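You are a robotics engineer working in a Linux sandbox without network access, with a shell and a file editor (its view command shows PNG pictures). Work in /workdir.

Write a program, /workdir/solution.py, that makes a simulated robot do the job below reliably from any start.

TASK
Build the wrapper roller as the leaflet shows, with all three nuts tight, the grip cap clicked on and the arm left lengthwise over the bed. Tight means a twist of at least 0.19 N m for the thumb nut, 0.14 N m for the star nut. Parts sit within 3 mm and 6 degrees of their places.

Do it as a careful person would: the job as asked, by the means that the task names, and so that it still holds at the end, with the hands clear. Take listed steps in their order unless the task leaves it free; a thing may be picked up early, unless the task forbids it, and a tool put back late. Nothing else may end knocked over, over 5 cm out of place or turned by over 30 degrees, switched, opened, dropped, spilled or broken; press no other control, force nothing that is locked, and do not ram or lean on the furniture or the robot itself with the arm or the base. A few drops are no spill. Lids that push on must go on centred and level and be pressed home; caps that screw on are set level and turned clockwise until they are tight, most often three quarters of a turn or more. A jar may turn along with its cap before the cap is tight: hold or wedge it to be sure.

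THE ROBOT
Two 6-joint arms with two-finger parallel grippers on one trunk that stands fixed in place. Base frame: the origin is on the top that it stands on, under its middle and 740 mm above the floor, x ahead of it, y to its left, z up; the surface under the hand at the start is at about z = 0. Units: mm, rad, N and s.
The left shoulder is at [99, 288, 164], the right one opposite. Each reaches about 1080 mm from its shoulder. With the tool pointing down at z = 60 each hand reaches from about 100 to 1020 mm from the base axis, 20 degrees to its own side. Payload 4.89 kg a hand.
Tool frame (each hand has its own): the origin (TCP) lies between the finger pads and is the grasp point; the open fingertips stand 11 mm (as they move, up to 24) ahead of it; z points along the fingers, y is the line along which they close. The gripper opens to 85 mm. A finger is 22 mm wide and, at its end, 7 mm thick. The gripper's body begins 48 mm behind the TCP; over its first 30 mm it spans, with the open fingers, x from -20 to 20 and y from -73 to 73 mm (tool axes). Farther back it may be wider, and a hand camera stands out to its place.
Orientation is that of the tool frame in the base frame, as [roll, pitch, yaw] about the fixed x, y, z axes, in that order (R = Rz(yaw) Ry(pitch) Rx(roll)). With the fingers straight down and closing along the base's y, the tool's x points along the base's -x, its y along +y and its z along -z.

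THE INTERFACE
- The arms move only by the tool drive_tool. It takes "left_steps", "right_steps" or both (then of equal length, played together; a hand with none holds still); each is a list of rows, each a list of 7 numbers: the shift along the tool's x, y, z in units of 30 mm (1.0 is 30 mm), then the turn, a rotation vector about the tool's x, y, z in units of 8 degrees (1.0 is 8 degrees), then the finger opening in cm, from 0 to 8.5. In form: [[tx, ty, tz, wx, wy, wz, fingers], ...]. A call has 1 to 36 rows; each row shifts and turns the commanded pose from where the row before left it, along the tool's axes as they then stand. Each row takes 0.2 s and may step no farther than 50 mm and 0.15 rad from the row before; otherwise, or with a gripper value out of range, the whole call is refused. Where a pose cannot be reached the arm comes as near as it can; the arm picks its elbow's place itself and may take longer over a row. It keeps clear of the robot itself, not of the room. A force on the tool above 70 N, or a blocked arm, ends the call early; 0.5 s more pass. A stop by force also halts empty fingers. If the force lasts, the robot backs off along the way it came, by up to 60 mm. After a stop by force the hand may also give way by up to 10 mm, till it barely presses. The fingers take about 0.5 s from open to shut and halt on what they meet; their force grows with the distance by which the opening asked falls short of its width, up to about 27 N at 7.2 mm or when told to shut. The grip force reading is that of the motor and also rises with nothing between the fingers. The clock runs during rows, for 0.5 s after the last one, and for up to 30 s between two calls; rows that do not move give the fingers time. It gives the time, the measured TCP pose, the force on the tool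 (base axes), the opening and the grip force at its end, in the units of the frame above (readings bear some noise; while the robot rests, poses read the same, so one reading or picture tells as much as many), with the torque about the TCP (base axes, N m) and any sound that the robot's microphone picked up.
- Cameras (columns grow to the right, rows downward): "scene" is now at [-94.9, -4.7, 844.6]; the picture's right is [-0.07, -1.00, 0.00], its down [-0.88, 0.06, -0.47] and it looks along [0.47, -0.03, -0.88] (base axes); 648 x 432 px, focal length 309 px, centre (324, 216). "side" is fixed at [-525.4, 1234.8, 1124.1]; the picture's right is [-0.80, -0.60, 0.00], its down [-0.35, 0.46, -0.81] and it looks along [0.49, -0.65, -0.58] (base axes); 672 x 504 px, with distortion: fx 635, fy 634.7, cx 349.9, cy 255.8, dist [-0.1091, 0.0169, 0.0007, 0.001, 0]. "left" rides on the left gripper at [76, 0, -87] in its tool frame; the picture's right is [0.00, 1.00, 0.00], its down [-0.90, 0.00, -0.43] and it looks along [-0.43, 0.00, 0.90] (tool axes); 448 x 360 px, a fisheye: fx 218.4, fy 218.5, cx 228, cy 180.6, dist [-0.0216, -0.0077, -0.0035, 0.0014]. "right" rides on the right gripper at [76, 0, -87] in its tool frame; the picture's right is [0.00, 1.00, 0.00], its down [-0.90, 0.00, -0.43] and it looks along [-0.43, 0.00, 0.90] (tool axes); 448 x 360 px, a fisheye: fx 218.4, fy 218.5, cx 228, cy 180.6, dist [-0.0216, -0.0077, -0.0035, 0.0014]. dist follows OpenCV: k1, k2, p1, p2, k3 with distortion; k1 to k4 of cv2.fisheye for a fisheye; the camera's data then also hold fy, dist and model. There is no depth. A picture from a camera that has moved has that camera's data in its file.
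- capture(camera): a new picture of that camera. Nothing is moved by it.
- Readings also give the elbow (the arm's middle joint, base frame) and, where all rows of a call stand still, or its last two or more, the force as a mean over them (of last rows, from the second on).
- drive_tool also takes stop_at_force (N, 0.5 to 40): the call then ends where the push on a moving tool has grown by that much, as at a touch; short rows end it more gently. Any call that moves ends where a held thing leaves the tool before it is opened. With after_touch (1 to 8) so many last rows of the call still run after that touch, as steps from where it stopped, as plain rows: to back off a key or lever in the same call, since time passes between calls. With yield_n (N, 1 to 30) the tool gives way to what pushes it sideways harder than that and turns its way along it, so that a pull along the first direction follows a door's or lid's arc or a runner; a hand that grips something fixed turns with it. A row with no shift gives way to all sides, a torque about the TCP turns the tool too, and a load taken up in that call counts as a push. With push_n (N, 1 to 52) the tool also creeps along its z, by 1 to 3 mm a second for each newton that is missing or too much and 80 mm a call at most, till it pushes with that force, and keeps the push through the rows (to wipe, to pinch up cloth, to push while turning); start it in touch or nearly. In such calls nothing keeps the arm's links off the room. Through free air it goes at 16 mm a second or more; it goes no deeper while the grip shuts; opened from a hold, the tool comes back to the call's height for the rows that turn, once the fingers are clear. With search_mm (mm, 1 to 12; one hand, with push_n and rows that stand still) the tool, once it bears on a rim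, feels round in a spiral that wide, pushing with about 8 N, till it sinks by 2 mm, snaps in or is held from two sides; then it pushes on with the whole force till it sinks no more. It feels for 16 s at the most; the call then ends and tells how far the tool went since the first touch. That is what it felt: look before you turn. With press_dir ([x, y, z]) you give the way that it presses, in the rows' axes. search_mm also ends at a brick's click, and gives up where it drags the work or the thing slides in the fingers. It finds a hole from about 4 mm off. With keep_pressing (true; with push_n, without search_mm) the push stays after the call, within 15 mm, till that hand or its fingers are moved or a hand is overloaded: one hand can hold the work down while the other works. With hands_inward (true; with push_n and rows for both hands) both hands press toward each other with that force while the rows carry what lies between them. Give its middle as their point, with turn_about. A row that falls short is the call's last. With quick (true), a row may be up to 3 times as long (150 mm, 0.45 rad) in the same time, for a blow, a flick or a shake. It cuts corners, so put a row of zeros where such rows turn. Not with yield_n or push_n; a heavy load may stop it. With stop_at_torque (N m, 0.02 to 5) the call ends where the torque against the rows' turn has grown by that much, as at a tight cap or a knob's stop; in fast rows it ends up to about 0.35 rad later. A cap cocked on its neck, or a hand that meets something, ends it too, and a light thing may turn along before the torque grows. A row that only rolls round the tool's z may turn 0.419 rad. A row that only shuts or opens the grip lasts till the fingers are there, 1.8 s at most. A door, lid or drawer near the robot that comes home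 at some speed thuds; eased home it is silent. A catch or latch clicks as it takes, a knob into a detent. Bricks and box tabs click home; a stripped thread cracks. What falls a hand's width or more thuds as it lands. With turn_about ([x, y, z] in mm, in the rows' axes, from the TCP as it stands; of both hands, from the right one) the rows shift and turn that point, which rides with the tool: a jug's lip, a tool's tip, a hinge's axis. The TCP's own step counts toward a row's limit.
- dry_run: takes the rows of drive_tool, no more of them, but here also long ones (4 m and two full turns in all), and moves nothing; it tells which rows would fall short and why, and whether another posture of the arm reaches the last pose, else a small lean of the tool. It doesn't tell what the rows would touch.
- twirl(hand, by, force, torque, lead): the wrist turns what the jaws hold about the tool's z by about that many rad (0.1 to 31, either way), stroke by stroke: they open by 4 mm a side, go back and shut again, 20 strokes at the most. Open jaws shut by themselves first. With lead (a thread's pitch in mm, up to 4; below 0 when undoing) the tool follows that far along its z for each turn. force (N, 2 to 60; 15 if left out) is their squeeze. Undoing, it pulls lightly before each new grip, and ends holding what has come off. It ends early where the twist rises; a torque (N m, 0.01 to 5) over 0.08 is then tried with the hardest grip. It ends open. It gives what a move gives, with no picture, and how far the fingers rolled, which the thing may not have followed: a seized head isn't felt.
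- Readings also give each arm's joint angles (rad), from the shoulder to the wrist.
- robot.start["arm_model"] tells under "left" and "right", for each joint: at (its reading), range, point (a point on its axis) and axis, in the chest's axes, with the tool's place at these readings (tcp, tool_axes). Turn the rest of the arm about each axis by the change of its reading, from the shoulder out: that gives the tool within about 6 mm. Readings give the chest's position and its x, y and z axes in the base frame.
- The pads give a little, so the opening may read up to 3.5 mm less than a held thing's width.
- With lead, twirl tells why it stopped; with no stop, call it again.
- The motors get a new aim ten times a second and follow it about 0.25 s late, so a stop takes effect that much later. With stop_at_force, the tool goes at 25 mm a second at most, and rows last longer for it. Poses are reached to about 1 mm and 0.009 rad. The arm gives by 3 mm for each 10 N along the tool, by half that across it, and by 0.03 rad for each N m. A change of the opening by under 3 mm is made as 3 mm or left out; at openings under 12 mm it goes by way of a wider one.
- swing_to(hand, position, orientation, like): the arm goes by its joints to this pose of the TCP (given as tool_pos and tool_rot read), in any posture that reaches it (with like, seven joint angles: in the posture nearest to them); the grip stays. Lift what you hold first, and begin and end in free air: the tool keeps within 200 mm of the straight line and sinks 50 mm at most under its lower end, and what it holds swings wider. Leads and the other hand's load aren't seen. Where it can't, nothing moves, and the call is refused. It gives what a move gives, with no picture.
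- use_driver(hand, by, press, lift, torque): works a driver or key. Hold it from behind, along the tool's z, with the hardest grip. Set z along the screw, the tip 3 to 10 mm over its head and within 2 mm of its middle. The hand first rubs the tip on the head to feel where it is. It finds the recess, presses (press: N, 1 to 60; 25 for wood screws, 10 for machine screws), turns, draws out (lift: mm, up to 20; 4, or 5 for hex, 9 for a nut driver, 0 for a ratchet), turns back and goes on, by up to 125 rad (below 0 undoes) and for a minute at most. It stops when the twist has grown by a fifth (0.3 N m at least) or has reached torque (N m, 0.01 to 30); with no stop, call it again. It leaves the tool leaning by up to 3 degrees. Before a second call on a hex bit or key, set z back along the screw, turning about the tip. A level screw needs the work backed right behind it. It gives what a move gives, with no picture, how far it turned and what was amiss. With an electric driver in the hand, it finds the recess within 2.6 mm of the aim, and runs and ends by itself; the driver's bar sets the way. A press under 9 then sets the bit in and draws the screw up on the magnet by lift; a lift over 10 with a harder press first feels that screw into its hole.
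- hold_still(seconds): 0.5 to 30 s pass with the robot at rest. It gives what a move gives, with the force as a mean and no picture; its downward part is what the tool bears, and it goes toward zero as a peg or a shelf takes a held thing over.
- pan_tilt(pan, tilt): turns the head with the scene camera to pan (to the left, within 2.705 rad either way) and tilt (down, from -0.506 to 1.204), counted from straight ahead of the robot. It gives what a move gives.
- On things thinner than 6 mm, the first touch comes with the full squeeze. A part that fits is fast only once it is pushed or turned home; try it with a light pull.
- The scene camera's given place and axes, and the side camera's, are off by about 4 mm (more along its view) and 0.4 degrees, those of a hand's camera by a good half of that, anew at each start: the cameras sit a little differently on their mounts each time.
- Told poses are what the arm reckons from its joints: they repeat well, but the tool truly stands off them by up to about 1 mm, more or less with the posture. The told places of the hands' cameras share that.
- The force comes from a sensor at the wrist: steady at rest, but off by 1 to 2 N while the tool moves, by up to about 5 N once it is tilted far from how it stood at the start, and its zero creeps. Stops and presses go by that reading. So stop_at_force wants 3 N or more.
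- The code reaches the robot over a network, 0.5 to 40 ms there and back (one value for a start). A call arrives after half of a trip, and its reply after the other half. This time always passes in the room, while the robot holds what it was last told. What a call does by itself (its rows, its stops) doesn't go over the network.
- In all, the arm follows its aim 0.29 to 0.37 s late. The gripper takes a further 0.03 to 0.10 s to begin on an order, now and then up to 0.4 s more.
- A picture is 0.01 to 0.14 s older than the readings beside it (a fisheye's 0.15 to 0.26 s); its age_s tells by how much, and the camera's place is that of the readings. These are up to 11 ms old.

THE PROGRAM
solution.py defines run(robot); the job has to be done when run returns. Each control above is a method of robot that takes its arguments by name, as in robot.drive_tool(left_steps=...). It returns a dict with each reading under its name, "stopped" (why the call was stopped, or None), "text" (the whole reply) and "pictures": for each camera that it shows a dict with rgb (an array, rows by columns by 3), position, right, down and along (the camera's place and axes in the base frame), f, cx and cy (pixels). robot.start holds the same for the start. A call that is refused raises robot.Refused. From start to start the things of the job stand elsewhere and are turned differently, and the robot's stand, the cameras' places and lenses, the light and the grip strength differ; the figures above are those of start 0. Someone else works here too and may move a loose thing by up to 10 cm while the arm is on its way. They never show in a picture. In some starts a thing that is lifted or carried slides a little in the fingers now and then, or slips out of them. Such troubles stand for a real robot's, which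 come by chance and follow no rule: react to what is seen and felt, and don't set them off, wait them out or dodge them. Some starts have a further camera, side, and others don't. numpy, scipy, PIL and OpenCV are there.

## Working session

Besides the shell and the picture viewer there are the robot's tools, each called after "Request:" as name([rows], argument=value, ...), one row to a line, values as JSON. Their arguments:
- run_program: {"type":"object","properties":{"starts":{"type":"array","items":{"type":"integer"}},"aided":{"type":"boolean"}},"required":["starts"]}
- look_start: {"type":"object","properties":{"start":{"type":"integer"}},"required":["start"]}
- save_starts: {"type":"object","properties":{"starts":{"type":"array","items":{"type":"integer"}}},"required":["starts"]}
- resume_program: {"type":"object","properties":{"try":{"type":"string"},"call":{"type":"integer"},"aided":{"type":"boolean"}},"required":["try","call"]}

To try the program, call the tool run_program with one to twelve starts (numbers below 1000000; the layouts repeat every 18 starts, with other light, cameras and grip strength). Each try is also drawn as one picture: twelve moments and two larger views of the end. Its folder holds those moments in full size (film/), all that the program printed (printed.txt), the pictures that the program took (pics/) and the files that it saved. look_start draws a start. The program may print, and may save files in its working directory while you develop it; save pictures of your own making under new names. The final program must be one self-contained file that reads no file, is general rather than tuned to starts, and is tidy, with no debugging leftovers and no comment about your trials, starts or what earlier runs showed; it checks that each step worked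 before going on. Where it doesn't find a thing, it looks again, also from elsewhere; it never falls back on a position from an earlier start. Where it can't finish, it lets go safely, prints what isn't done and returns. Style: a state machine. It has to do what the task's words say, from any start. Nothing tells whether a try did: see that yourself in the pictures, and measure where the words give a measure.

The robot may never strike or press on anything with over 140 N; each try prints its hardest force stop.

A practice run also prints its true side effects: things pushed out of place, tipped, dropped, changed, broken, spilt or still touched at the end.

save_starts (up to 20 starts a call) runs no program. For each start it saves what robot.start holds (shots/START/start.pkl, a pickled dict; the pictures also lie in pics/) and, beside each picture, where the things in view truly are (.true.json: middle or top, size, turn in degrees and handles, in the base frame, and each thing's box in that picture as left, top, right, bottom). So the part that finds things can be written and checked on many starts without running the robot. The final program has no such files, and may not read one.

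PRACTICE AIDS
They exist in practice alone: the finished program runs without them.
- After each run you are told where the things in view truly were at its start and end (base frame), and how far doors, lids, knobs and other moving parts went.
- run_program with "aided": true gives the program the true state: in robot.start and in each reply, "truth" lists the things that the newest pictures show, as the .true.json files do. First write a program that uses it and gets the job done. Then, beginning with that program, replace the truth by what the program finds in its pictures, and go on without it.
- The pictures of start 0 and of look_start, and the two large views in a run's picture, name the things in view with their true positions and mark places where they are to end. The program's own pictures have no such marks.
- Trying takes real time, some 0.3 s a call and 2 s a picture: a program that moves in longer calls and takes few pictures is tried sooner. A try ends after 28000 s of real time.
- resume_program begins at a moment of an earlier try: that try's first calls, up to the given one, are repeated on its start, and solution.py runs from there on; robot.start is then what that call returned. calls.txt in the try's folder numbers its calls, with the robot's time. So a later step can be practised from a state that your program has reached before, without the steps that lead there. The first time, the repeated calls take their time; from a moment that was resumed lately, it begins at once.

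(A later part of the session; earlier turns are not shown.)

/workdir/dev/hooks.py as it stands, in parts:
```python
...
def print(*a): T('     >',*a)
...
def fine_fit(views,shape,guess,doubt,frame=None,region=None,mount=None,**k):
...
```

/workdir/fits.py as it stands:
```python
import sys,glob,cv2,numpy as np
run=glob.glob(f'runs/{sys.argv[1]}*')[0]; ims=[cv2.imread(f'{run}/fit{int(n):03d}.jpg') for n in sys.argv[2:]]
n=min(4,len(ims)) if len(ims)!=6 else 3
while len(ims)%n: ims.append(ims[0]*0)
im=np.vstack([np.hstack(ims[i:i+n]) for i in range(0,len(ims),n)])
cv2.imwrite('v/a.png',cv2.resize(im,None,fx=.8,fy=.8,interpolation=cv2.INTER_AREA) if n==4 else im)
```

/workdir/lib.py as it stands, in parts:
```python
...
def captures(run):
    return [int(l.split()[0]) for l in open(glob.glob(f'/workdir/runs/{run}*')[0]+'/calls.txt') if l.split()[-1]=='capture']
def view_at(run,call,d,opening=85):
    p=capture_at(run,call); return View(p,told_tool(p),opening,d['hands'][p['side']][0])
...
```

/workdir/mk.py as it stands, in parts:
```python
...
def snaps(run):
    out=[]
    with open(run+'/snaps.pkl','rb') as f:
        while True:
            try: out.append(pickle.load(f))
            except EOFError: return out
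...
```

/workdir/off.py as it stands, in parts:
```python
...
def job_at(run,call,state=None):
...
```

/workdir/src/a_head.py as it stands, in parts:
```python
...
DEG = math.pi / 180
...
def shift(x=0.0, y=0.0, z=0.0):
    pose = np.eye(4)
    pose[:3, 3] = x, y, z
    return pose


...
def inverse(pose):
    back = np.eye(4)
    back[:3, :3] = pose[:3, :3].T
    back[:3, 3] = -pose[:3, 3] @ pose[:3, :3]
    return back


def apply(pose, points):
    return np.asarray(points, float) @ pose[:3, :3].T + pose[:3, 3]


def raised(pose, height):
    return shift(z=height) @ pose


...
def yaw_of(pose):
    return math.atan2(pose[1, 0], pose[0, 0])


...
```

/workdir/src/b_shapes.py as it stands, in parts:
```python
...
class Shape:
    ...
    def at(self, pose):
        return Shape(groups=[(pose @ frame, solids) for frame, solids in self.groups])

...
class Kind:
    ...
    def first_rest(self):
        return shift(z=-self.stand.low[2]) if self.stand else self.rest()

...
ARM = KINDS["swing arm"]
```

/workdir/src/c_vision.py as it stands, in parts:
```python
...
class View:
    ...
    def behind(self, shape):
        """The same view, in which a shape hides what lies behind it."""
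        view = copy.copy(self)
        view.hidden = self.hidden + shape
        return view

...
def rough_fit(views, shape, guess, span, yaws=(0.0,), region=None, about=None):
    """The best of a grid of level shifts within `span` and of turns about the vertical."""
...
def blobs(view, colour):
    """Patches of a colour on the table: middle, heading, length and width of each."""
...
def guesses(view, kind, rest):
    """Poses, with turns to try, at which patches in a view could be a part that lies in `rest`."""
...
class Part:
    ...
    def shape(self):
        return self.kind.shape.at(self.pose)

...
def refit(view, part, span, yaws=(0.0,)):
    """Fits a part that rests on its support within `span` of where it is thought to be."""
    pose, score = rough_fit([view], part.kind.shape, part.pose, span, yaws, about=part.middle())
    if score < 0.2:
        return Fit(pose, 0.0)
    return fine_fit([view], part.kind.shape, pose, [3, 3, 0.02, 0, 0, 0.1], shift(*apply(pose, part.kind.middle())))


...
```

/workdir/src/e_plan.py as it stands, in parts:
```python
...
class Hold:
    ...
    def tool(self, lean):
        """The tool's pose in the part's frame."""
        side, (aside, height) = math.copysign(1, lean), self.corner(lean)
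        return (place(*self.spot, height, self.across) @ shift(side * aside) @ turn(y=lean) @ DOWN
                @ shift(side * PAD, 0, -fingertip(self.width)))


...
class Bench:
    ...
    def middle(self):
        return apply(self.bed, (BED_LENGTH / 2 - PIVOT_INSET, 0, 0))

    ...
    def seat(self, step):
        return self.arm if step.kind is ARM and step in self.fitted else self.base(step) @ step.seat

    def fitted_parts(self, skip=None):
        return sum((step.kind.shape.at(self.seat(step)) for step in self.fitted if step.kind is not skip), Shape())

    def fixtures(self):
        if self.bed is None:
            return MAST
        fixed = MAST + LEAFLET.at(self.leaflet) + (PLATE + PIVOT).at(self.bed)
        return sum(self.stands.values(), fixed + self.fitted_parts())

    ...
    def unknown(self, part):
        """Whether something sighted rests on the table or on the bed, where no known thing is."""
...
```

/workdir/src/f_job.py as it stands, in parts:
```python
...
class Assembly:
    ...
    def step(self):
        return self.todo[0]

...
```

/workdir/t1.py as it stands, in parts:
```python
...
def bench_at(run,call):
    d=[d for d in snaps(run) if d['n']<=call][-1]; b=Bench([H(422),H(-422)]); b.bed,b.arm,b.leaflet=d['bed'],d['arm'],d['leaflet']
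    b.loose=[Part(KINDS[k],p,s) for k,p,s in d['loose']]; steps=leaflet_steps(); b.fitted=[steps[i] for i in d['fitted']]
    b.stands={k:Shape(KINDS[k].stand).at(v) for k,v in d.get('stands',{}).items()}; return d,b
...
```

View /workdir/runs/037_start50/film.png

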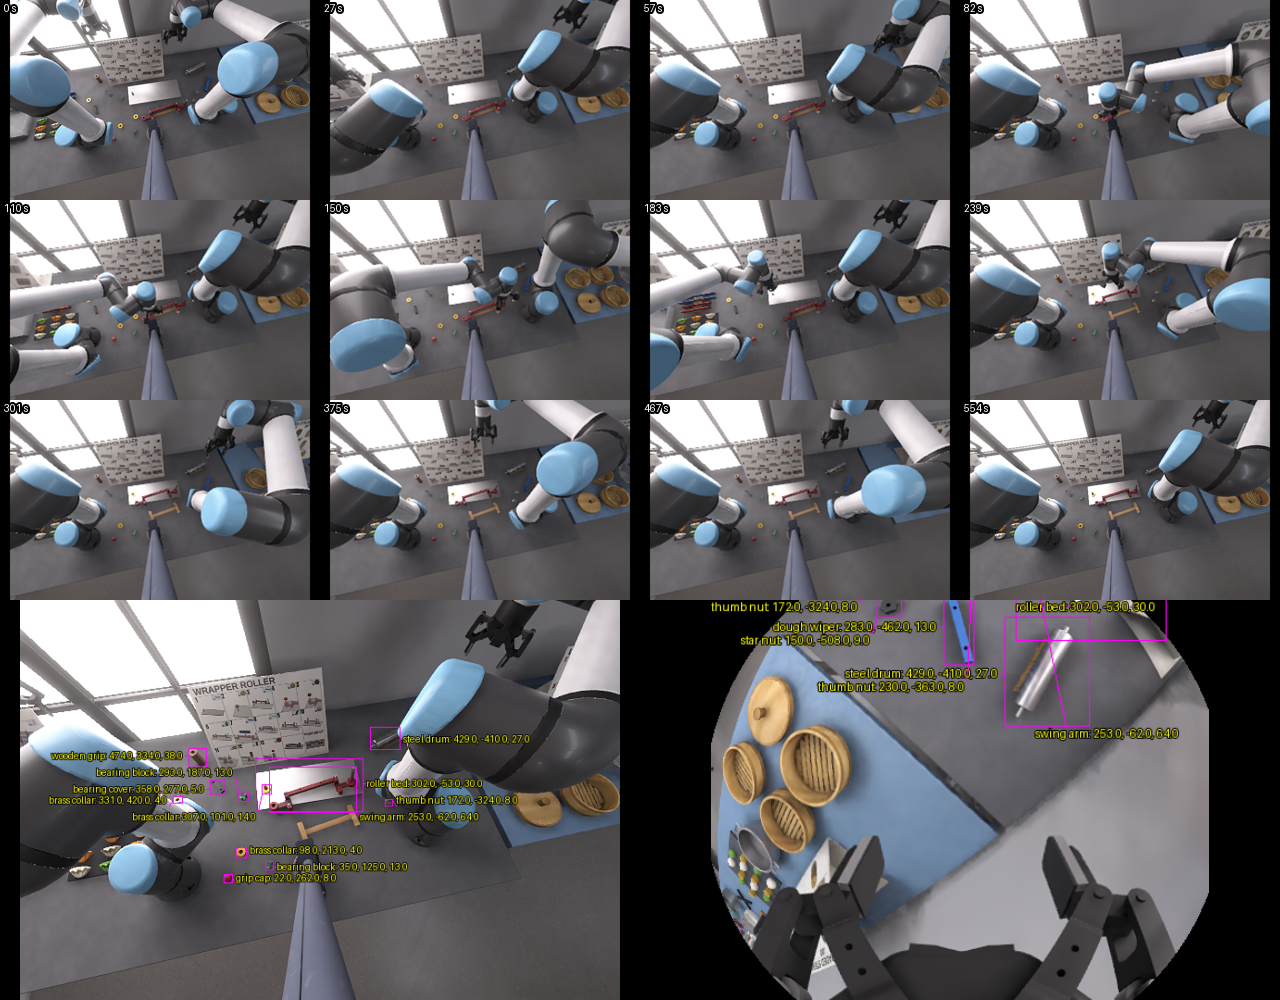

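```bash
cd /workdir && sed -n '/===== 1 /,/ 171 /p' runs/037_start50/trace.txt | cut -c1-220 | head -40; cat off.py; cat pics.py; cat t1.py; ls runs/037_start50/pics | sed -n 25,60p | tr '\n' ' '
```

```text
120   196 ===== 1 swing arm
122   196 PLAN left part [108.87  49.94  13.28] grasp [167.   31.   26.8   0.    0.    0. ] pick [-64.15 523.45   0.05   0.19 -15.81] goal [0. 0. 0. 0. 0. 0.] cpu 0.1
122   196 PICK wall 285 cpu 24
124   198    l drive 5  [306.5, 101.2, 118.2] F [0.58, -0.82, -0.75] M [0.12, 0.06, -0.01] w 85.2  
125   198    fit 9 locate q=0.82 w=0.71 seen=0.98 d= [ 0.28 -0.36 -0.   -0.   -0.   -0.25] at [306.5  101.25   0.19] -92.0
127   202    l drive 14  [167.8, -107.7, 98.5] F [1.1, 0.3, -0.28] M [-0.06, 0.17, 0.01] w 28.8  
128   202    fit 10 pick q=0.74 w=0.69 seen=0.62 d= [-0.14 -0.14 -0.    0.    0.   -0.11] at [108.99  49.85  13.28] -80.1
129   204    l drive 5  [168.0, -109.9, 71.7] F [1.15, -0.65, -0.68] M [0.06, 0.16, 0.02] w 28.8  
130   206    l drive 9 {'force': 8} [168.3, -109.1, 40.2] F [0.98, -0.37, -0.03] M [0.04, 0.11, 0.03] w 28.8  
131   208    l drive 3  [168.3, -109.1, 40.3] F [0.95, -0.17, 0.55] M [0.03, 0.26, 0.08] w 14.0  
132   208    fit 11 check_hold q=0.78 w=0.71 seen=0.33 d= [-0.32  0.07  0.04  0.07 -0.39  0.24] at [109.84  49.75  12.15] -80.3
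132   208    SLID [ 0.8  -0.11 -1.13]
133   210    l drive 7  [168.3, -109.0, 72.0] F [0.85, -0.27, -3.12] M [0.06, 0.04, 0.0] w 14.0  
133   210 CARRY wall 307 cpu 24
135   212    l drive 12  [315.1, -71.3, 115.8] F [0.2, -0.4, -0.3] M [0.06, 0.01, 0.01] w 0.0 row 9: the held thing left the tool [cmd=meas] 
135   212   !! Setback something has slipped out of the left hand
135   212      > CARRY: something has slipped out of the left hand
135   212 RECOVER wall 311 cpu 24
136   214    l drive 3  [315.5, -71.1, 116.1] F [0.41, -0.52, -0.15] M [0.09, 0.04, 0.01] w 6.0  
138   216    l drive 7  [315.3, -71.2, 175.3] F [1.28, -0.27, -0.58] M [0.08, 0.19, 0.01] w 6.0  
138   216 ===== 1 swing arm
138   216 SEARCH wall 317 cpu 24
149   239    pinpoint 3 16 None
171   274   !! Setback no swing arm is in sight
171   274      > SEARCH: no swing arm is in sight
171   274 RECOVER wall 392 cpu 29
171   274 ===== 1 swing arm
171   274 SEARCH wall 392 cpu 29
193   304   !! Setback no swing arm is in sight
193   304      > SEARCH: no swing arm is in sight
193   304 RECOVER wall 431 cpu 31
193   304 ===== 1 swing arm
193   304 SEARCH wall 431 cpu 31
233   350   !! Setback no swing arm is in sight
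233   350      > SEARCH: no swing arm is in sight
233   350 RECOVER wall 489 cpu 34
233   350 ===== 1 swing arm
233   350 SEARCH wall 489 cpu 34
255   381   !! Setback no swing arm is in sight
255   381      > SEARCH: no swing arm is in sight
# a job restored from a snapshot, with a robot that only pretends
from dryplan import *
def job_at(run,call,state=None):
    d=[d for d in snaps(run) if d['n']==call and (state is None or d['state']==state)][-1]
    job=Assembly(Fake(int(run.split('start')[1])%18)); b=job.bench; steps=list(job.todo); P=lambda t:Part(KINDS[t[0]],t[1],t[2])
    b.bed,b.arm,b.leaflet=d['bed'],d['arm'],d['leaflet']; b.loose=[P(t) for t in d['loose']]
    b.stands={k:Shape(KINDS[k].stand).at(v) for k,v in d.get('stands',{}).items()}
    b.fitted=[steps[i] for i in d['fitted']]; job.todo=[steps[i] for i in d['todo']]; vars(job).update(d['job']); job.surveyed=True
    for h,(m,o) in zip(job.hands,d['hands']): h.mount,h.opening=m,o; h.pose=h.rest(45*DEG)
    job.held=d['held']; job.grasp,job.goal=d['plan']['grasp'],d['plan']['goal']
    job.part=None if d['part'] is None else b.loose[d['part']] if isinstance(d['part'],int) else P(d['part'])
    return job
# pics.py RUN call call ... [full] : crops of the pictures taken at these calls
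import sys,glob,cv2,numpy as np
run=glob.glob(f'runs/{sys.argv[1]}*')[0]
fs=sorted((f for f in glob.glob(run+'/pics/*.png') if 'left' in f or 'right' in f),key=lambda f:int(f.split('/')[-1].split('_')[0]))
caps=[int(l.split()[0]) for l in open(run+'/calls.txt') if l.split()[-1]=='capture']
m=dict(zip(caps[::-1],fs[::-1]))
ims=[cv2.imread(m[min(m,key=lambda c:abs(c-int(i)))]) for i in sys.argv[2:] if i!='full']
ims=[i if 'full' in sys.argv else cv2.resize(i[125:255,163:293],None,fx=2.4,fy=2.4,interpolation=cv2.INTER_CUBIC) for i in ims]
n=min(3 if 'full' in sys.argv else 4,len(ims))
while len(ims)%n: ims.append(ims[0]*0)
cv2.imwrite('v/a.png',np.vstack([np.hstack(ims[i:i+n]) for i in range(0,len(ims),n)]))
from lib import *
class H:
    def __init__(s,y): s.shoulder=np.array([99,y,164.])
def bench_at(run,call):
    d=[d for d in snaps(run) if d['n']<=call][-1]; b=Bench([H(422),H(-422)]); b.bed,b.arm,b.leaflet=d['bed'],d['arm'],d['leaflet']
    b.loose=[Part(KINDS[k],p,s) for k,p,s in d['loose']]; steps=leaflet_steps(); b.fitted=[steps[i] for i in d['fitted']]
    b.stands={k:Shape(KINDS[k].stand).at(v) for k,v in d.get('stands',{}).items()}; return d,b
def test(run,calls,name,op=85,verbose=0):
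    d,b=bench_at(run,calls[0]); kind=KINDS[name]; t0=time.time()
    views=[view_at(run,c,d,op).behind(b.fixtures()+b.feet) for c in calls]
    rests=[raised(kind.rest(up),h) for up in kind.ups for h in (0,10)]
    found=sorted([p for v in views for p in sightings(v,kind,rests,b.unknown)],key=lambda p:-p.score)[:12]
    rows=[]
    for part in found:
        pose,_=rough_fit(views,kind.shape,part.pose,4,about=part.middle())
        fit=fine_fit(views,kind.shape,pose,[3,3,2,.1,.1,.1],shift(*apply(pose,kind.middle())))
        col=max(colour_match(v,kind,fit.pose) for v in views); sc=fit.weakest*col
        rows.append((sc*fit.length**.25,sc,fit.length,apply(fit.pose,kind.middle()),fit.pose[2,:3]))
    rows.sort(key=lambda r:-r[0]); print(name,calls,round(time.time()-t0,1))
    if not rows: return
    other=[r for r in rows if np.linalg.norm(r[3]-rows[0][3])>6 or r[4]@rows[0][4]<.8]
    for r in rows[:1]+other[:1]: print(f'    {r[0]:.2f} {r[1]:.2f} {r[2]:.0f}',r[3].round(),r[4].round(2))
if __name__=='__main__':
    R='031_start21'
    test(R,[345,348],'cap'); test(R,[389,392],'cap'); test(R,[429],'cap',39); test(R,[412],'cap',39)
    test(R,[188,191,194],'star nut'); test(R,[220,223,226],'star nut'); test(R,[269,272,275],'star nut')
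    test(R,[146,149,152],'thumb nut'); test(R,[468,475,482],'collar'); test(R,[527,530,533],'bearing block'); test(R,[584,587,590],'grip')
    test('029_start24',[251,254,257],'collar'); test('032_start42',[123,126,129],'swing arm')
    c=captures('034_start42')
    for n in (351,369,434,451): test('034_start42',[x for x in c if x<=n][-3:],'cover')
039_right.json 039_right.png 042_right.json 042_right.png 046_right.json 046_right.png 049_right.json 049_right.png 054_right.json 054_right.png 057_right.json 057_right.png 061_right.json 061_right.png 064_right.json 064_right.png 068_right.json 068_right.png 071_right.json 071_right.png 081_left.json 081_left.png 085_left.json 085_left.png 088_left.json 088_left.png 095_left.json 095_left.png 098_left.json 098_left.png 101_left.json 101_left.png 105_left.json 105_left.png 109_left.json 109_left.png 
```

```bash
cd /workdir && sed -n '/===== 6 /,/===== 7 /p' runs/037_start52/trace.txt | cut -c1-200 | grep -v "l drive" | head -120
```

```text
291   514 ===== 6 wiper
294   518   dry left hand would fall short: row 15, 16, 17, 18, 19 (row 15: the arm would meet the other arm; short by 18.0 mm and 0.122 rad; no clear posture reaches the last 
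295   518   dry left hand would fall short: row 16, 17, 18, 19 (row 16: the arm would meet the other arm; short by 39.0 mm and 0.0 rad; no clear posture reaches the last pose f
296   518   dry left hand would fall short: row 18, 19, 20, 21 (row 18: the arm would meet the other arm; short by 38.0 mm and 0.0 rad; no clear posture reaches the last pose f
297   518   dry left hand would fall short: row 15, 16, 17, 18, 19 (row 15: the arm would meet the other arm; short by 18.0 mm and 0.122 rad; no clear posture reaches the last 
298   518   dry left hand would fall short: row 16, 17, 18, 19 (row 16: the arm would meet the other arm; short by 39.0 mm and 0.0 rad; no clear posture reaches the last pose f
299   518   dry left hand would fall short: row 18, 19, 20, 21 (row 18: the arm would meet the other arm; short by 38.0 mm and 0.0 rad; no clear posture reaches the last pose f
301   518 PLAN left part [ 206.4  -311.91   -0.  ] grasp [ -2.54   0.    34.32   0.   -15.     0.  ] pick [ -65.65  782.44   12.81   -7.87 -148.94] goal [0. 0. 0. 0. 0. 0.] cpu 2.7
301   518 PICK wall 930 cpu 35
305   531    fit 44 pick q=0.79 w=0.64 seen=1.00 d= [ 0.86 -0.3   0.    0.    0.   -0.6 ] at [ 205.51 -312.21    0.  ] 145.7
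309   537    fit 45 check_hold q=0.64 w=0.51 seen=0.77 d= [ 0.31  0.07 -0.    0.   -0.    0.55] at [ 206.09 -311.91   -0.  ] 145.2
310   539 CARRY wall 953 cpu 35
312   546 INSERT wall 966 cpu 36
313   546    fit 46 check_hold q=0.67 w=0.46 seen=0.76 d= [ 0.18  0.12 -0.    0.    0.   -0.06] at [434.07 -39.6   76.9 ] -89.8
313   546    fit 47 locate q=0.63 w=0.61 seen=0.29 d= [ 0.93 -2.96 -0.    0.   -0.   -1.65] at [401.51  95.81  18.07] -88.5
316   551    fit 48 check_hold q=0.66 w=0.46 seen=0.76 d= [-0.12  0.04 -0.    0.   -0.   -0.04] at [437.03 -49.06  45.11] -88.6
316   551      > tap [0. 0.] [ 0.6 -0.3] 14.0
317   553      > tap [ 0.8 -0.5] [ 0.3 -0.3] 13.9
318   555      > tap [0.7 0.2] [ 0.1 -0.1] 13.8
319   557      > tap [-0.4  0.4] [ 0.2 -0.3] 14.0
320   559      > tap [ 0.3 -0.9] [ 0.3 -0.2] 13.9
321   561      > tap [ 1.3 -0.6] [0.6 0.1] 14.3
323   563    fit 49 check_hold q=0.72 w=0.47 seen=0.75 d= [-0.    0.05 -0.    0.   -0.   -0.08] at [438.78 -48.89  45.41] -88.5
323   563      > tap [ 1.8 -0.2] [ 0.6 -0.2] 14.3
324   565      > tap [ 2.5 -0.5] [0.3 0.2] 14.3
325   567      > tap [-0.7 -0.5] [-0.4 -0.4] 13.1
326   569      > tap [-1.2 -1. ] [ 0.  -0.4] 13.4
327   571      > tap [0.2 0.9] [-0.1 -0.8] 14.0
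328   573      > tap [ 0.1 -0.3] [ 0.3 -0.4] 13.9
330   574    fit 50 check_hold q=0.67 w=0.46 seen=0.75 d= [ 0.04  0.02 -0.    0.   -0.    0.01] at [436.98 -50.11  45.21] -88.2
330   574      > tap [ 0.7 -1. ] [-0.2 -0.6] 14.1
331   576      > tap [ 0.5 -1.5] [ 0.4 -0.1] 14.1
332   578      > tap [-0.2 -1. ] [ 0.2 -0.4] 13.9
333   580      > tap [ 0.7 -0.3] [ 0.6 -0.7] 14.1
334   582      > tap [ 1.3 -1.3] [ 0.2 -0.6] 14.2
335   584      > tap [ 1.2 -1.8] [ 0.7 -0.3] 14.2
337   586    fit 51 check_hold q=0.73 w=0.48 seen=0.73 d= [-0.    0.03 -0.    0.   -0.   -0.05] at [438.55 -50.74  45.2 ] -88.5
337   586      > tap [ 1.8 -2. ] [ 0.5 -0.3] 14.1
338   589      > tap [ 2.2 -2.3] [ 0.6 -0.2] 14.1
339   591      > tap [ 1.9 -1. ] [ 0.5 -0.7] 14.1
340   593      > tap [ 2.7 -2.3] [ 0.8 -0.4] 14.2
341   595      > tap [ 2.3 -1.8] [ 0.5 -0.8] 14.1
342   597      > tap [ 2.9 -2.7] [ 0.4 -0. ] 14.1
344   599    fit 52 check_hold q=0.72 w=0.43 seen=0.73 d= [-0.02 -0.   -0.   -0.    0.    0.01] at [439.05 -51.17  45.2 ] -88.5
344   599      > tap [ 2.4 -2.7] [ 0.4 -0. ] 14.1
345   601      > tap [ 3.3 -2.7] [ 0.8 -0.2] 14.2
346   603      > tap [ 0.6 -1.9] [ 0.5 -0.8] 14.0
347   605      > tap [ 1.5 -2.6] [ 0.7 -0.1] 14.0
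348   606      > tap [ 2.3 -2.8] [ 0.6 -0. ] 14.0
349   608      > tap [ 3.1 -3. ] [ 0.4 -0.1] 14.1
349   608   !! Setback the wiper stuck 14 mm above its seat
349   608      > INSERT: the wiper stuck 14 mm above its seat
349   608 RECOVER wall 1144 cpu 37
350   611 CARRY wall 1147 cpu 37
353   620 SET_DOWN wall 1163 cpu 37
358   629 ===== 6 wiper
359   629   dry left hand would fall short: row 2, 3, 4, 5, 6 (row 2: the arm would meet the other arm; short by 7.0 mm and 0.105 rad; no clear posture reaches the last pose fr
360   629   dry left hand would fall short: row 2, 3, 4, 5, 6 (row 2: the arm would meet the other arm; short by 7.0 mm and 0.105 rad; no clear posture reaches the last pose fr
361   629   dry left hand would fall short: row 2, 3, 4, 5, 6 (row 2: the arm would meet the other arm; short by 3.0 mm and 0.052 rad; no clear posture reaches the last pose fr
362   629   dry left hand would fall short: row 2, 3, 4, 5, 6 (row 2: the arm would meet the other arm; short by 7.0 mm and 0.105 rad; no clear posture reaches the last pose fr
363   629   dry left hand would fall short: row 2, 3, 4, 5, 6 (row 2: the arm would meet the other arm; short by 7.0 mm and 0.105 rad; no clear posture reaches the last pose fr
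364   629   dry left hand would fall short: row 2, 3, 4, 5, 6 (row 2: the arm would meet the other arm; short by 3.0 mm and 0.052 rad; no clear posture reaches the last pose fr
366   629 PLAN left part [ 205.51 -312.21    0.  ] grasp [ -2.54   0.    34.32   0.   -15.     0.  ] pick [ -65.76  782.96   12.87   -7.77 -149.42] goal [0. 0. 0. 0. 0. 0.] cpu 0.6
366   629 PICK wall 1178 cpu 37
369   631    fit 53 pick q=0.81 w=0.66 seen=1.00 d= [-0.21 -0.14  0.    0.    0.    0.04] at [ 205.29 -311.48    0.  ] 145.8
373   636    fit 54 check_hold q=0.68 w=0.51 seen=0.73 d= [ 0.14  0.06 -0.    0.   -0.    0.46] at [ 205.53 -311.37    0.  ] 145.3
374   638   !! Setback something has slipped out of the left hand
374   638      > PICK: something has slipped out of the left hand
374   638 RECOVER wall 1191 cpu 38
377   642 ===== 6 wiper
377   642 SEARCH wall 1196 cpu 38
381   651   dry right hand would fall short: row 5, 6 (row 5: the arm would meet the robot's body; short by 6.0 mm and 0.0 rad; no clear posture reaches the last pose from here
382   651   dry right hand would fall short: row 5, 6 (row 5: the arm would meet the robot's body; short by 6.0 mm and 0.0 rad; no clear posture reaches the last pose from here
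386   655   dry right hand would fall short: row 4, 5, 6, 7, 8 (row 4: the arm would meet the robot's body; short by 4.0 mm and 0.122 rad; no clear posture reaches the last pos
387   655   dry right hand would fall short: row 4, 5, 6, 7, 8 (row 4: the arm would meet the robot's body; short by 4.0 mm and 0.122 rad; no clear posture reaches the last pos
388   655   dry right hand would fall short: row 5, 6, 7, 8 (row 5: the arm would meet the robot's body; short by 0.0 mm and 0.244 rad; no clear posture reaches the last pose f
389   655   dry right hand would fall short: row 5, 6, 7, 8 (row 5: the arm would meet the robot's body; short by 0.0 mm and 0.244 rad; no clear posture reaches the last pose f
393   659   dry right hand would fall short: row 11, 12, 13, 14 (row 11: the arm would meet the robot's body; short by 10.0 mm and 0.314 rad; no clear posture reaches the last 
394   659   dry right hand would fall short: row 11, 12, 13, 14 (row 11: the arm would meet the robot's body; short by 10.0 mm and 0.314 rad; no clear posture reaches the last 
395   659   dry right hand would fall short: row 11, 12, 13, 14 (row 11: the arm would meet the robot's body; short by 1.0 mm and 0.052 rad; no clear posture reaches the last p
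396   659   dry right hand would fall short: row 11, 12, 13, 14 (row 11: the arm would meet the robot's body; short by 1.0 mm and 0.052 rad; no clear posture reaches the last p
399   666    pinpoint 3 3 ('wiper', array([ 201.1 , -318.71,    7.  ]), array([0., 1., 0.]))
399   666    fit 55 pin
399   666 loose [('colla', 522, 220, np.float64(0.75)), ('drum', 506, -411, np.float64(0.55)), ('cover', 238, 267, np.float64(0.85)), ('cover', 473, 410, np.float64(0.76)), ('thumb', 431, -388, np.flo
399   666 ===== 6 wiper
400   666   dry right hand would fall short: row 11 (row 11: the arm would meet the robot's body; short by 11.0 mm and 0.0 rad; another posture of the arm reaches the last pose
401   666   dry right hand would fall short: row 11 (row 11: the arm would meet the robot's body; short by 11.0 mm and 0.0 rad; another posture of the arm reaches the last pose
402   666   dry right hand would fall short: row 11 (row 11: the arm would meet the robot's body; short by 11.0 mm and 0.0 rad; another posture of the arm reaches the last pose
403   666   dry right hand would fall short: row 11 (row 11: the arm would meet the robot's body; short by 11.0 mm and 0.0 rad; another posture of the arm reaches the last pose
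404   666   dry right hand would fall short: row 11 (row 11: the arm would meet the robot's body; short by 11.0 mm and 0.0 rad; another posture of the arm reaches the last pose
405   666   dry right hand would fall short: row 11 (row 11: the arm would meet the robot's body; short by 11.0 mm and 0.0 rad; another posture of the arm reaches the last pose
407   666 PLAN right part [ 208.56 -308.06    7.  ] grasp [ 12.09  16.21  13.   -80.93  46.72 -46.72] pick [-29.04 294.67  59.87   5.17  -2.99] goal [0. 0. 0. 0. 0. 0.] cpu 0.8
407   666 PICK wall 1232 cpu 41
409   673    r drive 21  [272.7, -368.6, 66.7] F [2.78, -0.9, 1.0] M [0.02, 0.1, 0.2] w 41.2  
410   673    fit 56 pick q=0.83 w=0.81 seen=1.00 d= [-0.18 -0.2   0.    0.    0.   -0.27] at [ 209.36 -308.29    7.  ] -35.3
411   675    r drive 6  [243.9, -348.6, 45.7] F [2.91, -1.07, 0.58] M [0.07, 0.17, 0.2] w 41.2  
412   678    r drive 12 {'force': 8} [211.9, -326.2, 23.6] F [3.02, -1.34, 0.67] M [0.08, 0.13, 0.14] w 41.2  
413   680    r drive 3  [212.0, -326.2, 23.6] F [3.1, -1.42, 1.08] M [0.12, 0.27, 0.19] w 26.0  
414   680    fit 57 check_hold q=0.84 w=0.82 seen=0.37 d= [ 0.16  0.02 -0.   -0.    0.    0.8 ] at [ 209.3 -308.4    7. ] -36.1
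415   682    r drive 7  [230.2, -339.0, 50.2] F [2.45, -0.59, 0.52] M [-0.01, 0.1, 0.18] w 26.0  
415   682 CARRY wall 1251 cpu 41
417   689 SET_DOWN wall 1264 cpu 41
418   691    r drive 8  [359.7, -538.0, 92.1] F [-2.44, 1.78, 0.06] M [-0.19, -0.33, 0.18] w 26.0  
419   694    r drive 13 {'force': 4} [360.2, -537.3, 77.7] F [-2.99, 3.04, 6.44] M [-0.15, -0.37, 0.2] w 26.0 row 12: TOUCH 
420   695    r drive 3  [360.2, -537.3, 77.6] F [-2.86, 1.57, 0.82] M [-0.15, -0.37, 0.19] w 37.5  
422   697    r drive 7  [360.1, -502.0, 137.3] F [-2.59, 1.59, 0.19] M [-0.19, -0.34, 0.16] w 37.5  
422   697 ===== 6 wiper
424   697 PLAN right part [ 347.   -554.73   64.8 ] grasp [12.54  0.   23.48  0.   60.    0.  ] pick [ -34.59  431.7    25.42  -16.49 -149.17] goal [ -0.  -0.   0.  -0.  -0. -40.] cpu 0.8
424   697 PICK wall 1280 cpu 42
426   705    r drive 27  [405.6, -554.6, 138.2] F [0.51, -0.13, -0.52] M [0.0, 0.05, 0.05] w 28.8  
427   705    fit 58 pick q=0.84 w=0.69 seen=1.00 d= [-0.57 -0.4   0.    0.   -0.    2.7 ] at [ 346.43 -554.19   64.8 ] -103.6
428   706    r drive 5  [388.5, -554.0, 108.8] F [0.65, -0.36, -0.19] M [0.05, 0.06, 0.04] w 28.8  
429   709    r drive 10 {'force': 8} [370.8, -555.1, 77.9] F [0.66, -0.41, 0.44] M [0.05, 0.02, 0.02] w 28.8  
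430   711    r drive 3  [369.8, -554.9, 77.8] F [0.84, -0.14, 0.38] M [0.03, 0.1, 0.03] w 14.0  
431   711    fit 59 check_hold q=0.85 w=0.80 seen=0.49 d= [-0.08 -0.01 -0.    0.    0.   -0.37] at [ 346.34 -554.86   64.8 ] 179.6
432   713    r drive 7  [380.5, -554.9, 109.2] F [0.48, -0.29, -0.77] M [-0.01, 0.1, 0.04] w 14.0  
432   713 CARRY wall 1300 cpu 42
435   725 SET_DOWN wall 1323 cpu 43
436   727    r drive 8  [339.9, -518.1, 37.9] F [2.7, -1.15, 0.64] M [-0.01, 0.07, 0.2] w 14.0  
437   730    r drive 13 {'force': 4} [339.7, -518.0, 22.3] F [3.26, -1.19, 2.27] M [0.06, 0.14, 0.19] w 14.0 row 12: TOUCH 
```

```bash
cd /workdir && grep -n "locate\|=====\|off seat" runs/037_start52/trace.txt | cut -c1-170 | sed -n 8,45p; python3 fits.py 037_start52 47 48 43 42 && cp v/a.png v/b.png; python3 pics.py 037_start50 143 146 149 full; grep -n capture runs/037_start50/calls.txt | sed -n 30,45p | tr '\n' ';'
```

```text
71:131   202 ===== 2 upper pivot collar
86:144   220 ===== 2 upper pivot collar
91:153   233 ===== 2 upper pivot collar
104:166   253    fit 20 locate q=0.84 w=0.80 seen=0.79 d= [-0.26 -0.46  0.   -0.   -0.    0.27] at [403.12  95.93   0.07] -90.6
111:172   263    fit 21 locate q=0.87 w=0.85 seen=0.85 d= [ 0.21  0.01 -0.   -0.   -0.   -0.2 ] at [403.13  95.73   0.07] -90.8
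113:172   263      > off seat [-0.   -0.32 -0.17  0.07 -0.14 59.76]
114:172   263 ===== 3 star nut
130:191   293 ===== 3 star nut
143:205   314    fit 28 locate q=0.78 w=0.72 seen=0.82 d= [ 0.01  0.15 -0.   -0.    0.   -0.53] at [402.51  95.72   0.07] -90.3
195:244   438    fit 29 locate q=0.83 w=0.81 seen=0.64 d= [ 0.46 -0.45 -0.    0.    0.   -0.23] at [402.05  95.26   0.07] -90.6
197:244   438      > off seat [  -0.63   -0.06    0.5    -0.1    -0.01 -120.16]
198:244   438 ===== 4 inner bearing block
211:259   464    fit 34 locate q=0.68 w=0.63 seen=0.46 d= [ 0.07  0.22  0.    0.    0.   -0.56] at [403.66  95.94  18.07] -91.4
231:272   486    fit 36 locate q=0.73 w=0.72 seen=0.72 d= [ 0.03 -0.41  0.   -0.   -0.   -0.12] at [403.37  95.91  18.07] -89.9
233:272   486      > off seat [-0.03  0.94  0.1   0.12  0.02 -1.1 ]
234:272   486 ===== 5 outer bearing block
247:285   504    fit 41 locate q=0.75 w=0.74 seen=0.61 d= [ 0.97 -0.28  0.    0.    0.   -0.06] at [404.33  95.94  18.07] -90.0
254:291   514    fit 42 locate q=0.75 w=0.72 seen=0.88 d= [ 0.11 -0.2   0.    0.    0.   -0.03] at [404.27  95.84  18.07] -90.0
256:291   514      > off seat [-0.11 -0.21  0.23  0.09 -0.03  0.03]
257:291   514 ===== 6 wiper
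277:313   546    fit 47 locate q=0.63 w=0.61 seen=0.29 d= [ 0.93 -2.96 -0.    0.   -0.   -1.65] at [401.51  95.81  18.07] -88.5
354:358   629 ===== 6 wiper
375:377   642 ===== 6 wiper
390:399   666 ===== 6 wiper
412:422   697 ===== 6 wiper
428:440   734 ===== 6 wiper
441:454   757    fit 63 locate q=0.72 w=0.71 seen=0.31 d= [ 0.43 -0.06 -0.   -0.    0.    0.1 ] at [400.41  95.31  18.07] -89.2
448:460   766    fit 64 locate q=0.64 w=0.56 seen=0.45 d= [ 0.27  0.07  0.   -0.    0.    0.42] at [401.8   94.81  18.07] -89.6
450:460   766      > off seat [  -0.68   -0.09    0.56   -0.35   -0.01 -179.5 ]
451:460   766 ===== 7 drum
464:474   794    fit 69 locate q=0.66 w=0.65 seen=0.26 d= [-0.1  -1.18 -0.    0.   -0.    0.49] at [399.38  95.69  18.07] -89.1
471:480   804    fit 70 locate q=0.62 w=0.62 seen=0.47 d= [ 0.61 -0.62 -0.   -0.   -0.    0.02] at [401.94  95.86  18.07] -87.5
473:480   804      > off seat [  -0.32    0.4    -0.54    0.26    0.   -179.93]
474:480   804 ===== 8 inner cover
487:495   826    fit 75 locate q=0.71 w=0.68 seen=0.45 d= [ 0.36 -0.3  -0.   -0.   -0.   -0.09] at [402.54  96.28  18.07] -87.5
494:501   835    fit 76 locate q=0.65 w=0.61 seen=0.31 d= [ 0.94 -0.22 -0.   -0.   -0.    0.73] at [402.48  96.11  18.07] -87.6
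496:501   835      > off seat [  0.26  -0.43  -0.05   0.41  -0.06 179.99]
497:501   835 ===== 9 outer cover
114:114 183.3 s capture;120:120 196.1 s capture;125:125 198.0 s capture;128:128 201.7 s capture;132:132 207.8 s capture;143:143 228.0 s capture;146:146 232.2 s capture;149:149 238.8 s capture;154:154 252.6 s capture;157:157 255.8 s capture;160:160 259.0 s capture;165:165 267.1 s capture;168:168 270.3 s capture;171:171 273.5 s capture;176:176 283.1 s capture;179:179 286.3 s capture;
```

View /workdir/v/b.png

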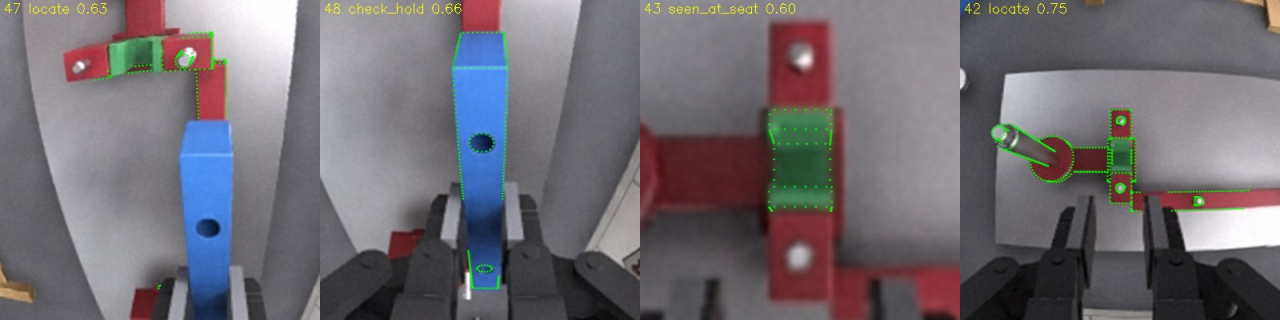

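View /workdir/v/a.png

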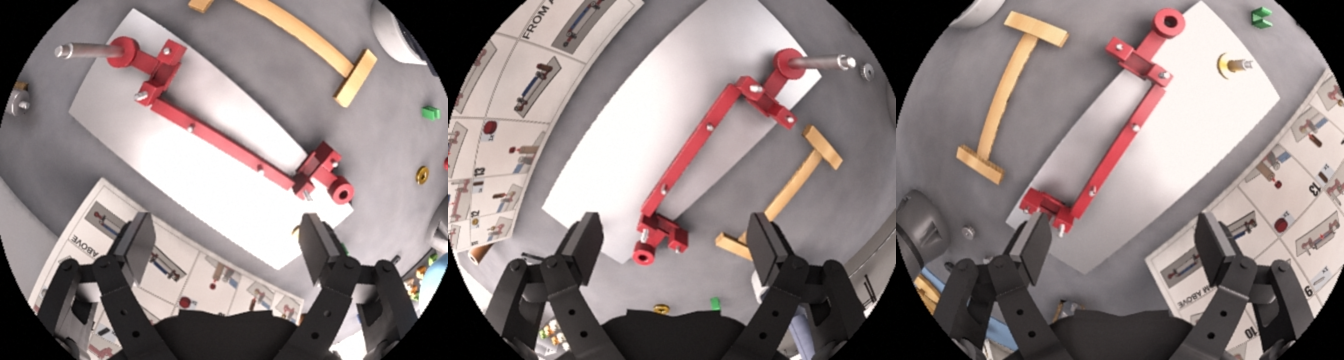

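```bash
cd /workdir && cat lib.py | head -60; cat > t4.py <<'EOF'
from t1 import *
run='037_start50'; calls=[143,146,149]
d,b=bench_at(run,143); kind=ARM
views=[view_at(run,c,d,85).behind(b.fixtures()+b.feet) for c in calls]
for v in views:
    print([(p.round(),round(h/DEG),round(l),round(w)) for p,h,l,w in blobs(v,'red')])
    for rest in [raised(kind.rest(),h) for h in (0,10)]+[kind.first_rest()]:
        for guess,yaws,span in guesses(v,kind,rest):
            pose,score=rough_fit([v],kind.shape,guess,span,yaws,about=apply(guess,kind.middle()))
            fit=refit(v,Part(kind,guess),span,yaws)
            f2=fine_fit([v],kind.shape,pose,[3,3,2,.1,.1,.1],shift(*apply(pose,kind.middle())),reaches=(6,5,4,3,2,1.5,1.2))
            f3=fine_fit(views,kind.shape,f2.pose,[3,3,2,.1,.1,.1],shift(*apply(pose,kind.middle())),reaches=(6,5,4,3,2,1.5,1.2))
            print('  ',rest[2,3],b.unknown(Part(kind,guess)),round(score,2),round(fit.quality,2),round(fit.weakest,2),'|',round(f2.weakest,2),f2.pose[:3,3].round(),f2.pose[2,:3].round(3),'|',round(f3.weakest,2),f3.pose[:3,3].round(),f3.pose[2,:3].round(3))
EOF
python3 t4.py
```

```text
import glob,pickle,json,time,sys
exec('\n'.join(open(f).read() for f in sorted(glob.glob('/workdir/src/?_*.py'))))
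np.set_printoptions(suppress=True, precision=2, linewidth=200)
NAME={'swing arm':'swing arm','collar':'brass collar','star nut':'star nut','bearing block':'bearing block','wiper':'dough wiper','drum':'steel drum','cover':'bearing cover','thumb nut':'thumb nut','grip':'wooden grip','cap':'grip cap'}
def truth(st):
    T={}
    for f in glob.glob(f'/workdir/shots/{st%18}/pics/*.true.json'):
        for t in json.load(open(f))['things']: T[(t['name'],tuple(t['centre']))]=t
    return list(T.values())
def six(p): return np.r_[p[:3,3],rotation_of(p)/DEG]
def snaps(run):
    out=[]
    with open(glob.glob(f'/workdir/runs/{run}*')[0]+'/snaps.pkl','rb') as f:
        while True:
            try: out.append(pickle.load(f))
            except EOFError: return out
def picture(run,n):
    f=glob.glob(f'/workdir/runs/{run}*/pics/{n:03d}_*.png')[0]
    d=json.load(open(f[:-4]+'.json')); d['rgb']=cv2.imread(f)[:,:,::-1].copy(); return d
def told_tool(p):
    t=np.eye(4); t[:3,:3]=Rotation.from_matrix(np.array([p[k] for k in('right','down','along')],float).T).as_matrix(); t[:3,3]=p['position']
    return t@inverse(MOUNT)
def capture_at(run,call):
    run=glob.glob(f'/workdir/runs/{run}*')[0]
    fs=sorted((f for f in glob.glob(run+'/pics/*.png') if 'left' in f.split('/')[-1] or 'right' in f.split('/')[-1]),key=lambda f:int(f.split('/')[-1].split('_')[0]))
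    caps=[int(l.split()[0]) for l in open(run+'/calls.txt') if l.split()[-1]=='capture']
    f=dict(zip(caps[::-1],fs[::-1]))[call]
    d=json.load(open(f[:-4]+'.json')); d['rgb']=cv2.imread(f)[:,:,::-1].copy(); d['side']=int('right' in f.split('/')[-1]); return d
def captures(run):
    return [int(l.split()[0]) for l in open(glob.glob(f'/workdir/runs/{run}*')[0]+'/calls.txt') if l.split()[-1]=='capture']
def view_at(run,call,d,opening=85):
    p=capture_at(run,call); return View(p,told_tool(p),opening,d['hands'][p['side']][0])
def overlay(view,shape,pose,region=None,size=160,least=40,text=''):
    pts=outline(view,shape,pose,region,density=0.8)[0]
    if len(pts)<3: pts=shape.at(pose).points()
    px=view.project(pts); c=(px.min(0)+px.max(0))/2; h=min(max(np.ptp(px,axis=0).max()/2*1.25,least),220); k=size/h
    M=np.array([[k,0,size-k*c[0]],[0,k,size-k*c[1]]])
    im=cv2.warpAffine(view.picture['rgb'][:,:,::-1],M,(2*size,2*size),flags=cv2.INTER_CUBIC)
    for p in px@M[:,:2].T+M[:,2]: cv2.circle(im,(int(p[0]*8),int(p[1]*8)),4,(0,255,0),-1,cv2.LINE_AA,3)
    cv2.putText(im,text,(4,16),0,0.5,(0,255,255),1)
    return im
def sheet(ims,n=4):
    ims=list(ims)
    while len(ims)%n: ims.append(ims[0]*0)
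    cv2.imwrite('/workdir/v/a.png',np.vstack([np.hstack(ims[i:i+n]) for i in range(0,len(ims),n)]))
[(array([254., -58.,  10.]), 97, 356, 76)]
   0.0 False 0.16 0.0 0.0 | 0.18 [ 318. -194.   -8.] [ 0.06 -0.01  1.  ] | 0.12 [ 321. -196.    2.] [ 0.03 -0.01  1.  ]
   0.0 False 0.29 0.46 0.36 | 0.46 [229.  85.   7.] [-0.03 -0.05  1.  ] | 0.68 [229.  80.  11.] [ 0.03 -0.05  1.  ]
   10.0 False 0.25 0.41 0.38 | 0.45 [ 267. -207.   20.] [-0.03  0.04  1.  ] | 0.39 [ 267. -207.   19.] [-0.03  0.04  1.  ]
   10.0 False 0.4 0.59 0.53 | 0.72 [230.  81.  10.] [ 0.03 -0.04  1.  ] | 0.68 [230.  80.  11.] [ 0.03 -0.04  1.  ]
   12.0 False 0.26 0.42 0.41 | 0.45 [ 267. -207.   19.] [-0.03  0.04  1.  ] | 0.39 [ 267. -207.   19.] [-0.03  0.04  1.  ]
   12.0 False 0.45 0.57 0.48 | 0.72 [230.  81.  10.] [ 0.03 -0.04  1.  ] | 0.68 [230.  80.  11.] [ 0.03 -0.04  1.  ]
[(array([240., -58.,  10.]), 96, 356, 90)]
   0.0 False 0.14 0.0 0.0 | 0.16 [ 312. -202.    8.] [-0.06  0.03  1.  ] | 0.18 [ 308. -205.   21.] [-0.11  0.05  0.99]
   0.0 False 0.3 0.4 0.38 | 0.43 [225.  87.   4.] [-0.01 -0.03  1.  ] | 0.68 [230.  80.  11.] [ 0.03 -0.04  1.  ]
   10.0 False 0.24 0.36 0.28 | 0.33 [ 266. -207.   18.] [-0.02  0.05  1.  ] | 0.39 [ 267. -207.   19.] [-0.03  0.04  1.  ]
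   10.0 False 0.39 0.52 0.48 | 0.69 [229.  80.  11.] [ 0.03 -0.04  1.  ] | 0.68 [230.  80.  11.] [ 0.03 -0.04  1.  ]
   12.0 False 0.26 0.34 0.28 | 0.33 [ 267. -207.   20.] [-0.03  0.05  1.  ] | 0.39 [ 267. -207.   19.] [-0.03  0.04  1.  ]
   12.0 False 0.45 0.55 0.49 | 0.69 [229.  80.  11.] [ 0.03 -0.04  1.  ] | 0.68 [230.  80.  11.] [ 0.03 -0.04  1.  ]
[(array([249., -45.,  10.]), 97, 302, 79)]
   0.0 False 0.19 0.0 0.0 | 0.34 [ 268. -205.    0.] [0.01 0.01 1.  ] | 0.33 [ 268. -207.    8.] [-0.  0.  1.]
   0.0 False 0.35 0.48 0.38 | 0.49 [230.  81.   8.] [ 0.01 -0.04  1.  ] | 0.68 [230.  80.  11.] [ 0.03 -0.04  1.  ]
   10.0 False 0.22 0.38 0.36 | 0.42 [ 267. -208.   20.] [-0.05  0.04  1.  ] | 0.39 [ 267. -207.   19.] [-0.03  0.04  1.  ]
   10.0 False 0.44 0.6 0.48 | 0.72 [230.  80.   9.] [ 0.04 -0.05  1.  ] | 0.68 [230.  80.  11.] [ 0.03 -0.04  1.  ]
   12.0 False 0.23 0.39 0.36 | 0.41 [ 267. -208.   20.] [-0.04  0.04  1.  ] | 0.39 [ 267. -207.   19.] [-0.03  0.04  1.  ]
   12.0 False 0.48 0.58 0.48 | 0.72 [230.  80.   9.] [ 0.04 -0.05  1.  ] | 0.68 [230.  80.  11.] [ 0.03 -0.04  1.  ]
```

```bash
cd /workdir && cat > t5.py <<'EOF'
from off import *
import collections
R=collections.defaultdict(list)
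for run in sorted(glob.glob('runs/03[247]_*')):
    run=run[5:]
    try: S=snaps(run)
    except Exception: continue
    caps=captures(run)
    for d in S:
        if d['state']!='INSERT' or d['arm'] is None or d['n']+1 not in caps: continue
        job=job_at(run,d['n'],'INSERT'); step=job.step; b=job.bench
        if not step.on_arm: continue
        view=view_at(run,d['n']+1,d,job.width); view=view.behind(step.kind.shape.at(view.tool@job.held)).behind(b.fitted_parts(skip=ARM))
        prior=b.arm; seat=prior@step.seat
        out=[]
        def rel(p): 
            e=inverse(seat)@p@step.seat; return np.r_[e[:2,3],yaw_of(e)/DEG]
        region=(seat[:3,3],100.)
        pose,_=rough_fit([view],ARM.shape,prior,4,np.arange(-9,10)*.8*DEG,region,prior[:3,3]); fr=pose@step.seat
        f=fine_fit([view],ARM.shape,pose,[3,3,.002,0,0,.02],fr,(fr[:3,3],100.)); out.append(rel(f.pose)); q=f.quality
        wide=(seat[:3,3],170.)
        pose,_=rough_fit([view],ARM.shape,prior,4,np.arange(-9,10)*.8*DEG,wide,prior[:3,3]); fr=pose@step.seat
        g=fine_fit([view],ARM.shape,pose,[3,3,.002,0,0,.02],fr,wide); fr=g.pose@step.seat
        f=fine_fit([view],ARM.shape,g.pose,[3,3,.002,0,0,.002],fr,(fr[:3,3],100.)); out.append(rel(f.pose))
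        f=fine_fit([view],ARM.shape,prior,[3,3,.002,0,0,.002],seat,region,reaches=(4,3,2,1.5,1.2)); out.append(rel(f.pose))
        R[step.kind.name].append(np.concatenate(out))
        if step.kind.name in('wiper','drum'): print(run,step.name,*[o.round(1) for o in out],round(q,2),round(f.quality,2),round(f.length))
for k,v in R.items(): print(k,len(v),np.sqrt((np.array(v)**2).mean(0)))
EOF
time python3 t5.py
```

```text
032_start29 wiper [-1.4 -0.9  0.4] [-1.   0.  -0.2] [-1.2 -0.3  0. ] 0.73 0.72 237
032_start29 drum [-1.4 -1.1  0.7] [-1.5 -0.6 -0. ] [-1.5 -0.6  0. ] 0.57 0.54 286
032_start38 wiper [-1.6 -0.9  0.3] [-1.3 -0.2 -0.2] [-1.5 -0.5  0. ] 0.7 0.7 235
032_start38 drum [ 0.4 -1.5  0.7] [ 0.4 -1.5  0.7] [ 0.6 -2.6  0. ] 0.67 0.58 262
032_start40 wiper [-0.4  1.8  0.4] [-0.3  1.2  0. ] [-0.3  1.1 -0. ] 0.72 0.7 208
032_start40 drum [-0.9 -1.4  0.5] [-0.9 -1.3  0.4] [-0.8 -0.9  0.1] 0.74 0.7 263
034_start33 wiper [-0.3  0.7  0.1] [-0.2  0.8  0. ] [-0.4  0.8  0. ] 0.66 0.66 210
034_start33 drum [-0.5  0.9  0.3] [-0.4  1.2  0.1] [-0.4  1.2  0. ] 0.57 0.56 254
034_start42 wiper [ 1.2 -0.1 -0.2] [ 1.3 -0.  -0.3] [ 1.1 -0.5 -0. ] 0.75 0.75 177
034_start42 drum [ 0.7 -1.3  0.5] [ 0.7 -0.8  0.2] [ 0.7 -0.5  0. ] 0.67 0.64 197
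037_start43 wiper [-0.9  3.1  1.1] [-0.4  1.3 -0.1] [-0.4  1.3 -0. ] 0.62 0.65 174
037_start43 drum [ 0.  -2.7  0.2] [ 0.  -2.1 -0.2] [ 0.  -2.4  0. ] 0.69 0.69 274
037_start44 wiper [-0.8 -1.   0.7] [-0.6 -0.4  0.3] [-0.7 -0.1  0. ] 0.68 0.66 210
037_start44 drum [-1.7 -0.8 -0.1] [-1.7 -0.7 -0.2] [-1.8 -1.   0. ] 0.54 0.56 259
037_start52 wiper [-1.1  1.5  1.4] [-0.5 -0.4  0.1] [-0.4 -0.6  0. ] 0.63 0.67 141
037_start52 wiper [-0.5 -3.  -0.6] [-0.2 -2.4 -1. ] [-0.9  1.8 -0. ] 0.72 0.44 221
037_start52 drum [-1.8 -1.4  0.4] [-1.8 -1.2  0.2] [-1.7 -1.   0.1] 0.66 0.65 277
bearing block 16 [0.8  1.36 0.38 0.8  1.34 0.23 0.79 1.36 0.07]
wiper 9 [1.02 1.74 0.72 0.78 1.05 0.38 0.86 0.94 0.01]
drum 8 [1.12 1.49 0.47 1.11 1.26 0.32 1.13 1.47 0.05]
cover 15 [0.81 1.19 0.43 0.81 1.19 0.37 0.82 1.19 0.06]
thumb nut 14 [1.31 1.55 0.44 1.24 1.57 0.57 1.34 1.66 0.06]
collar 7 [1.06 0.97 0.58 1.04 0.97 0.91 1.04 0.94 0.02]
grip 7 [0.41 0.71 0.28 0.77 0.69 0.65 0.4  0.75 0.01]
cap 7 [0.56 1.15 0.44 0.43 1.19 0.81 0.41 1.05 0.03]
real	0m43.189s
user	0m42.804s
sys	0m0.290s
```

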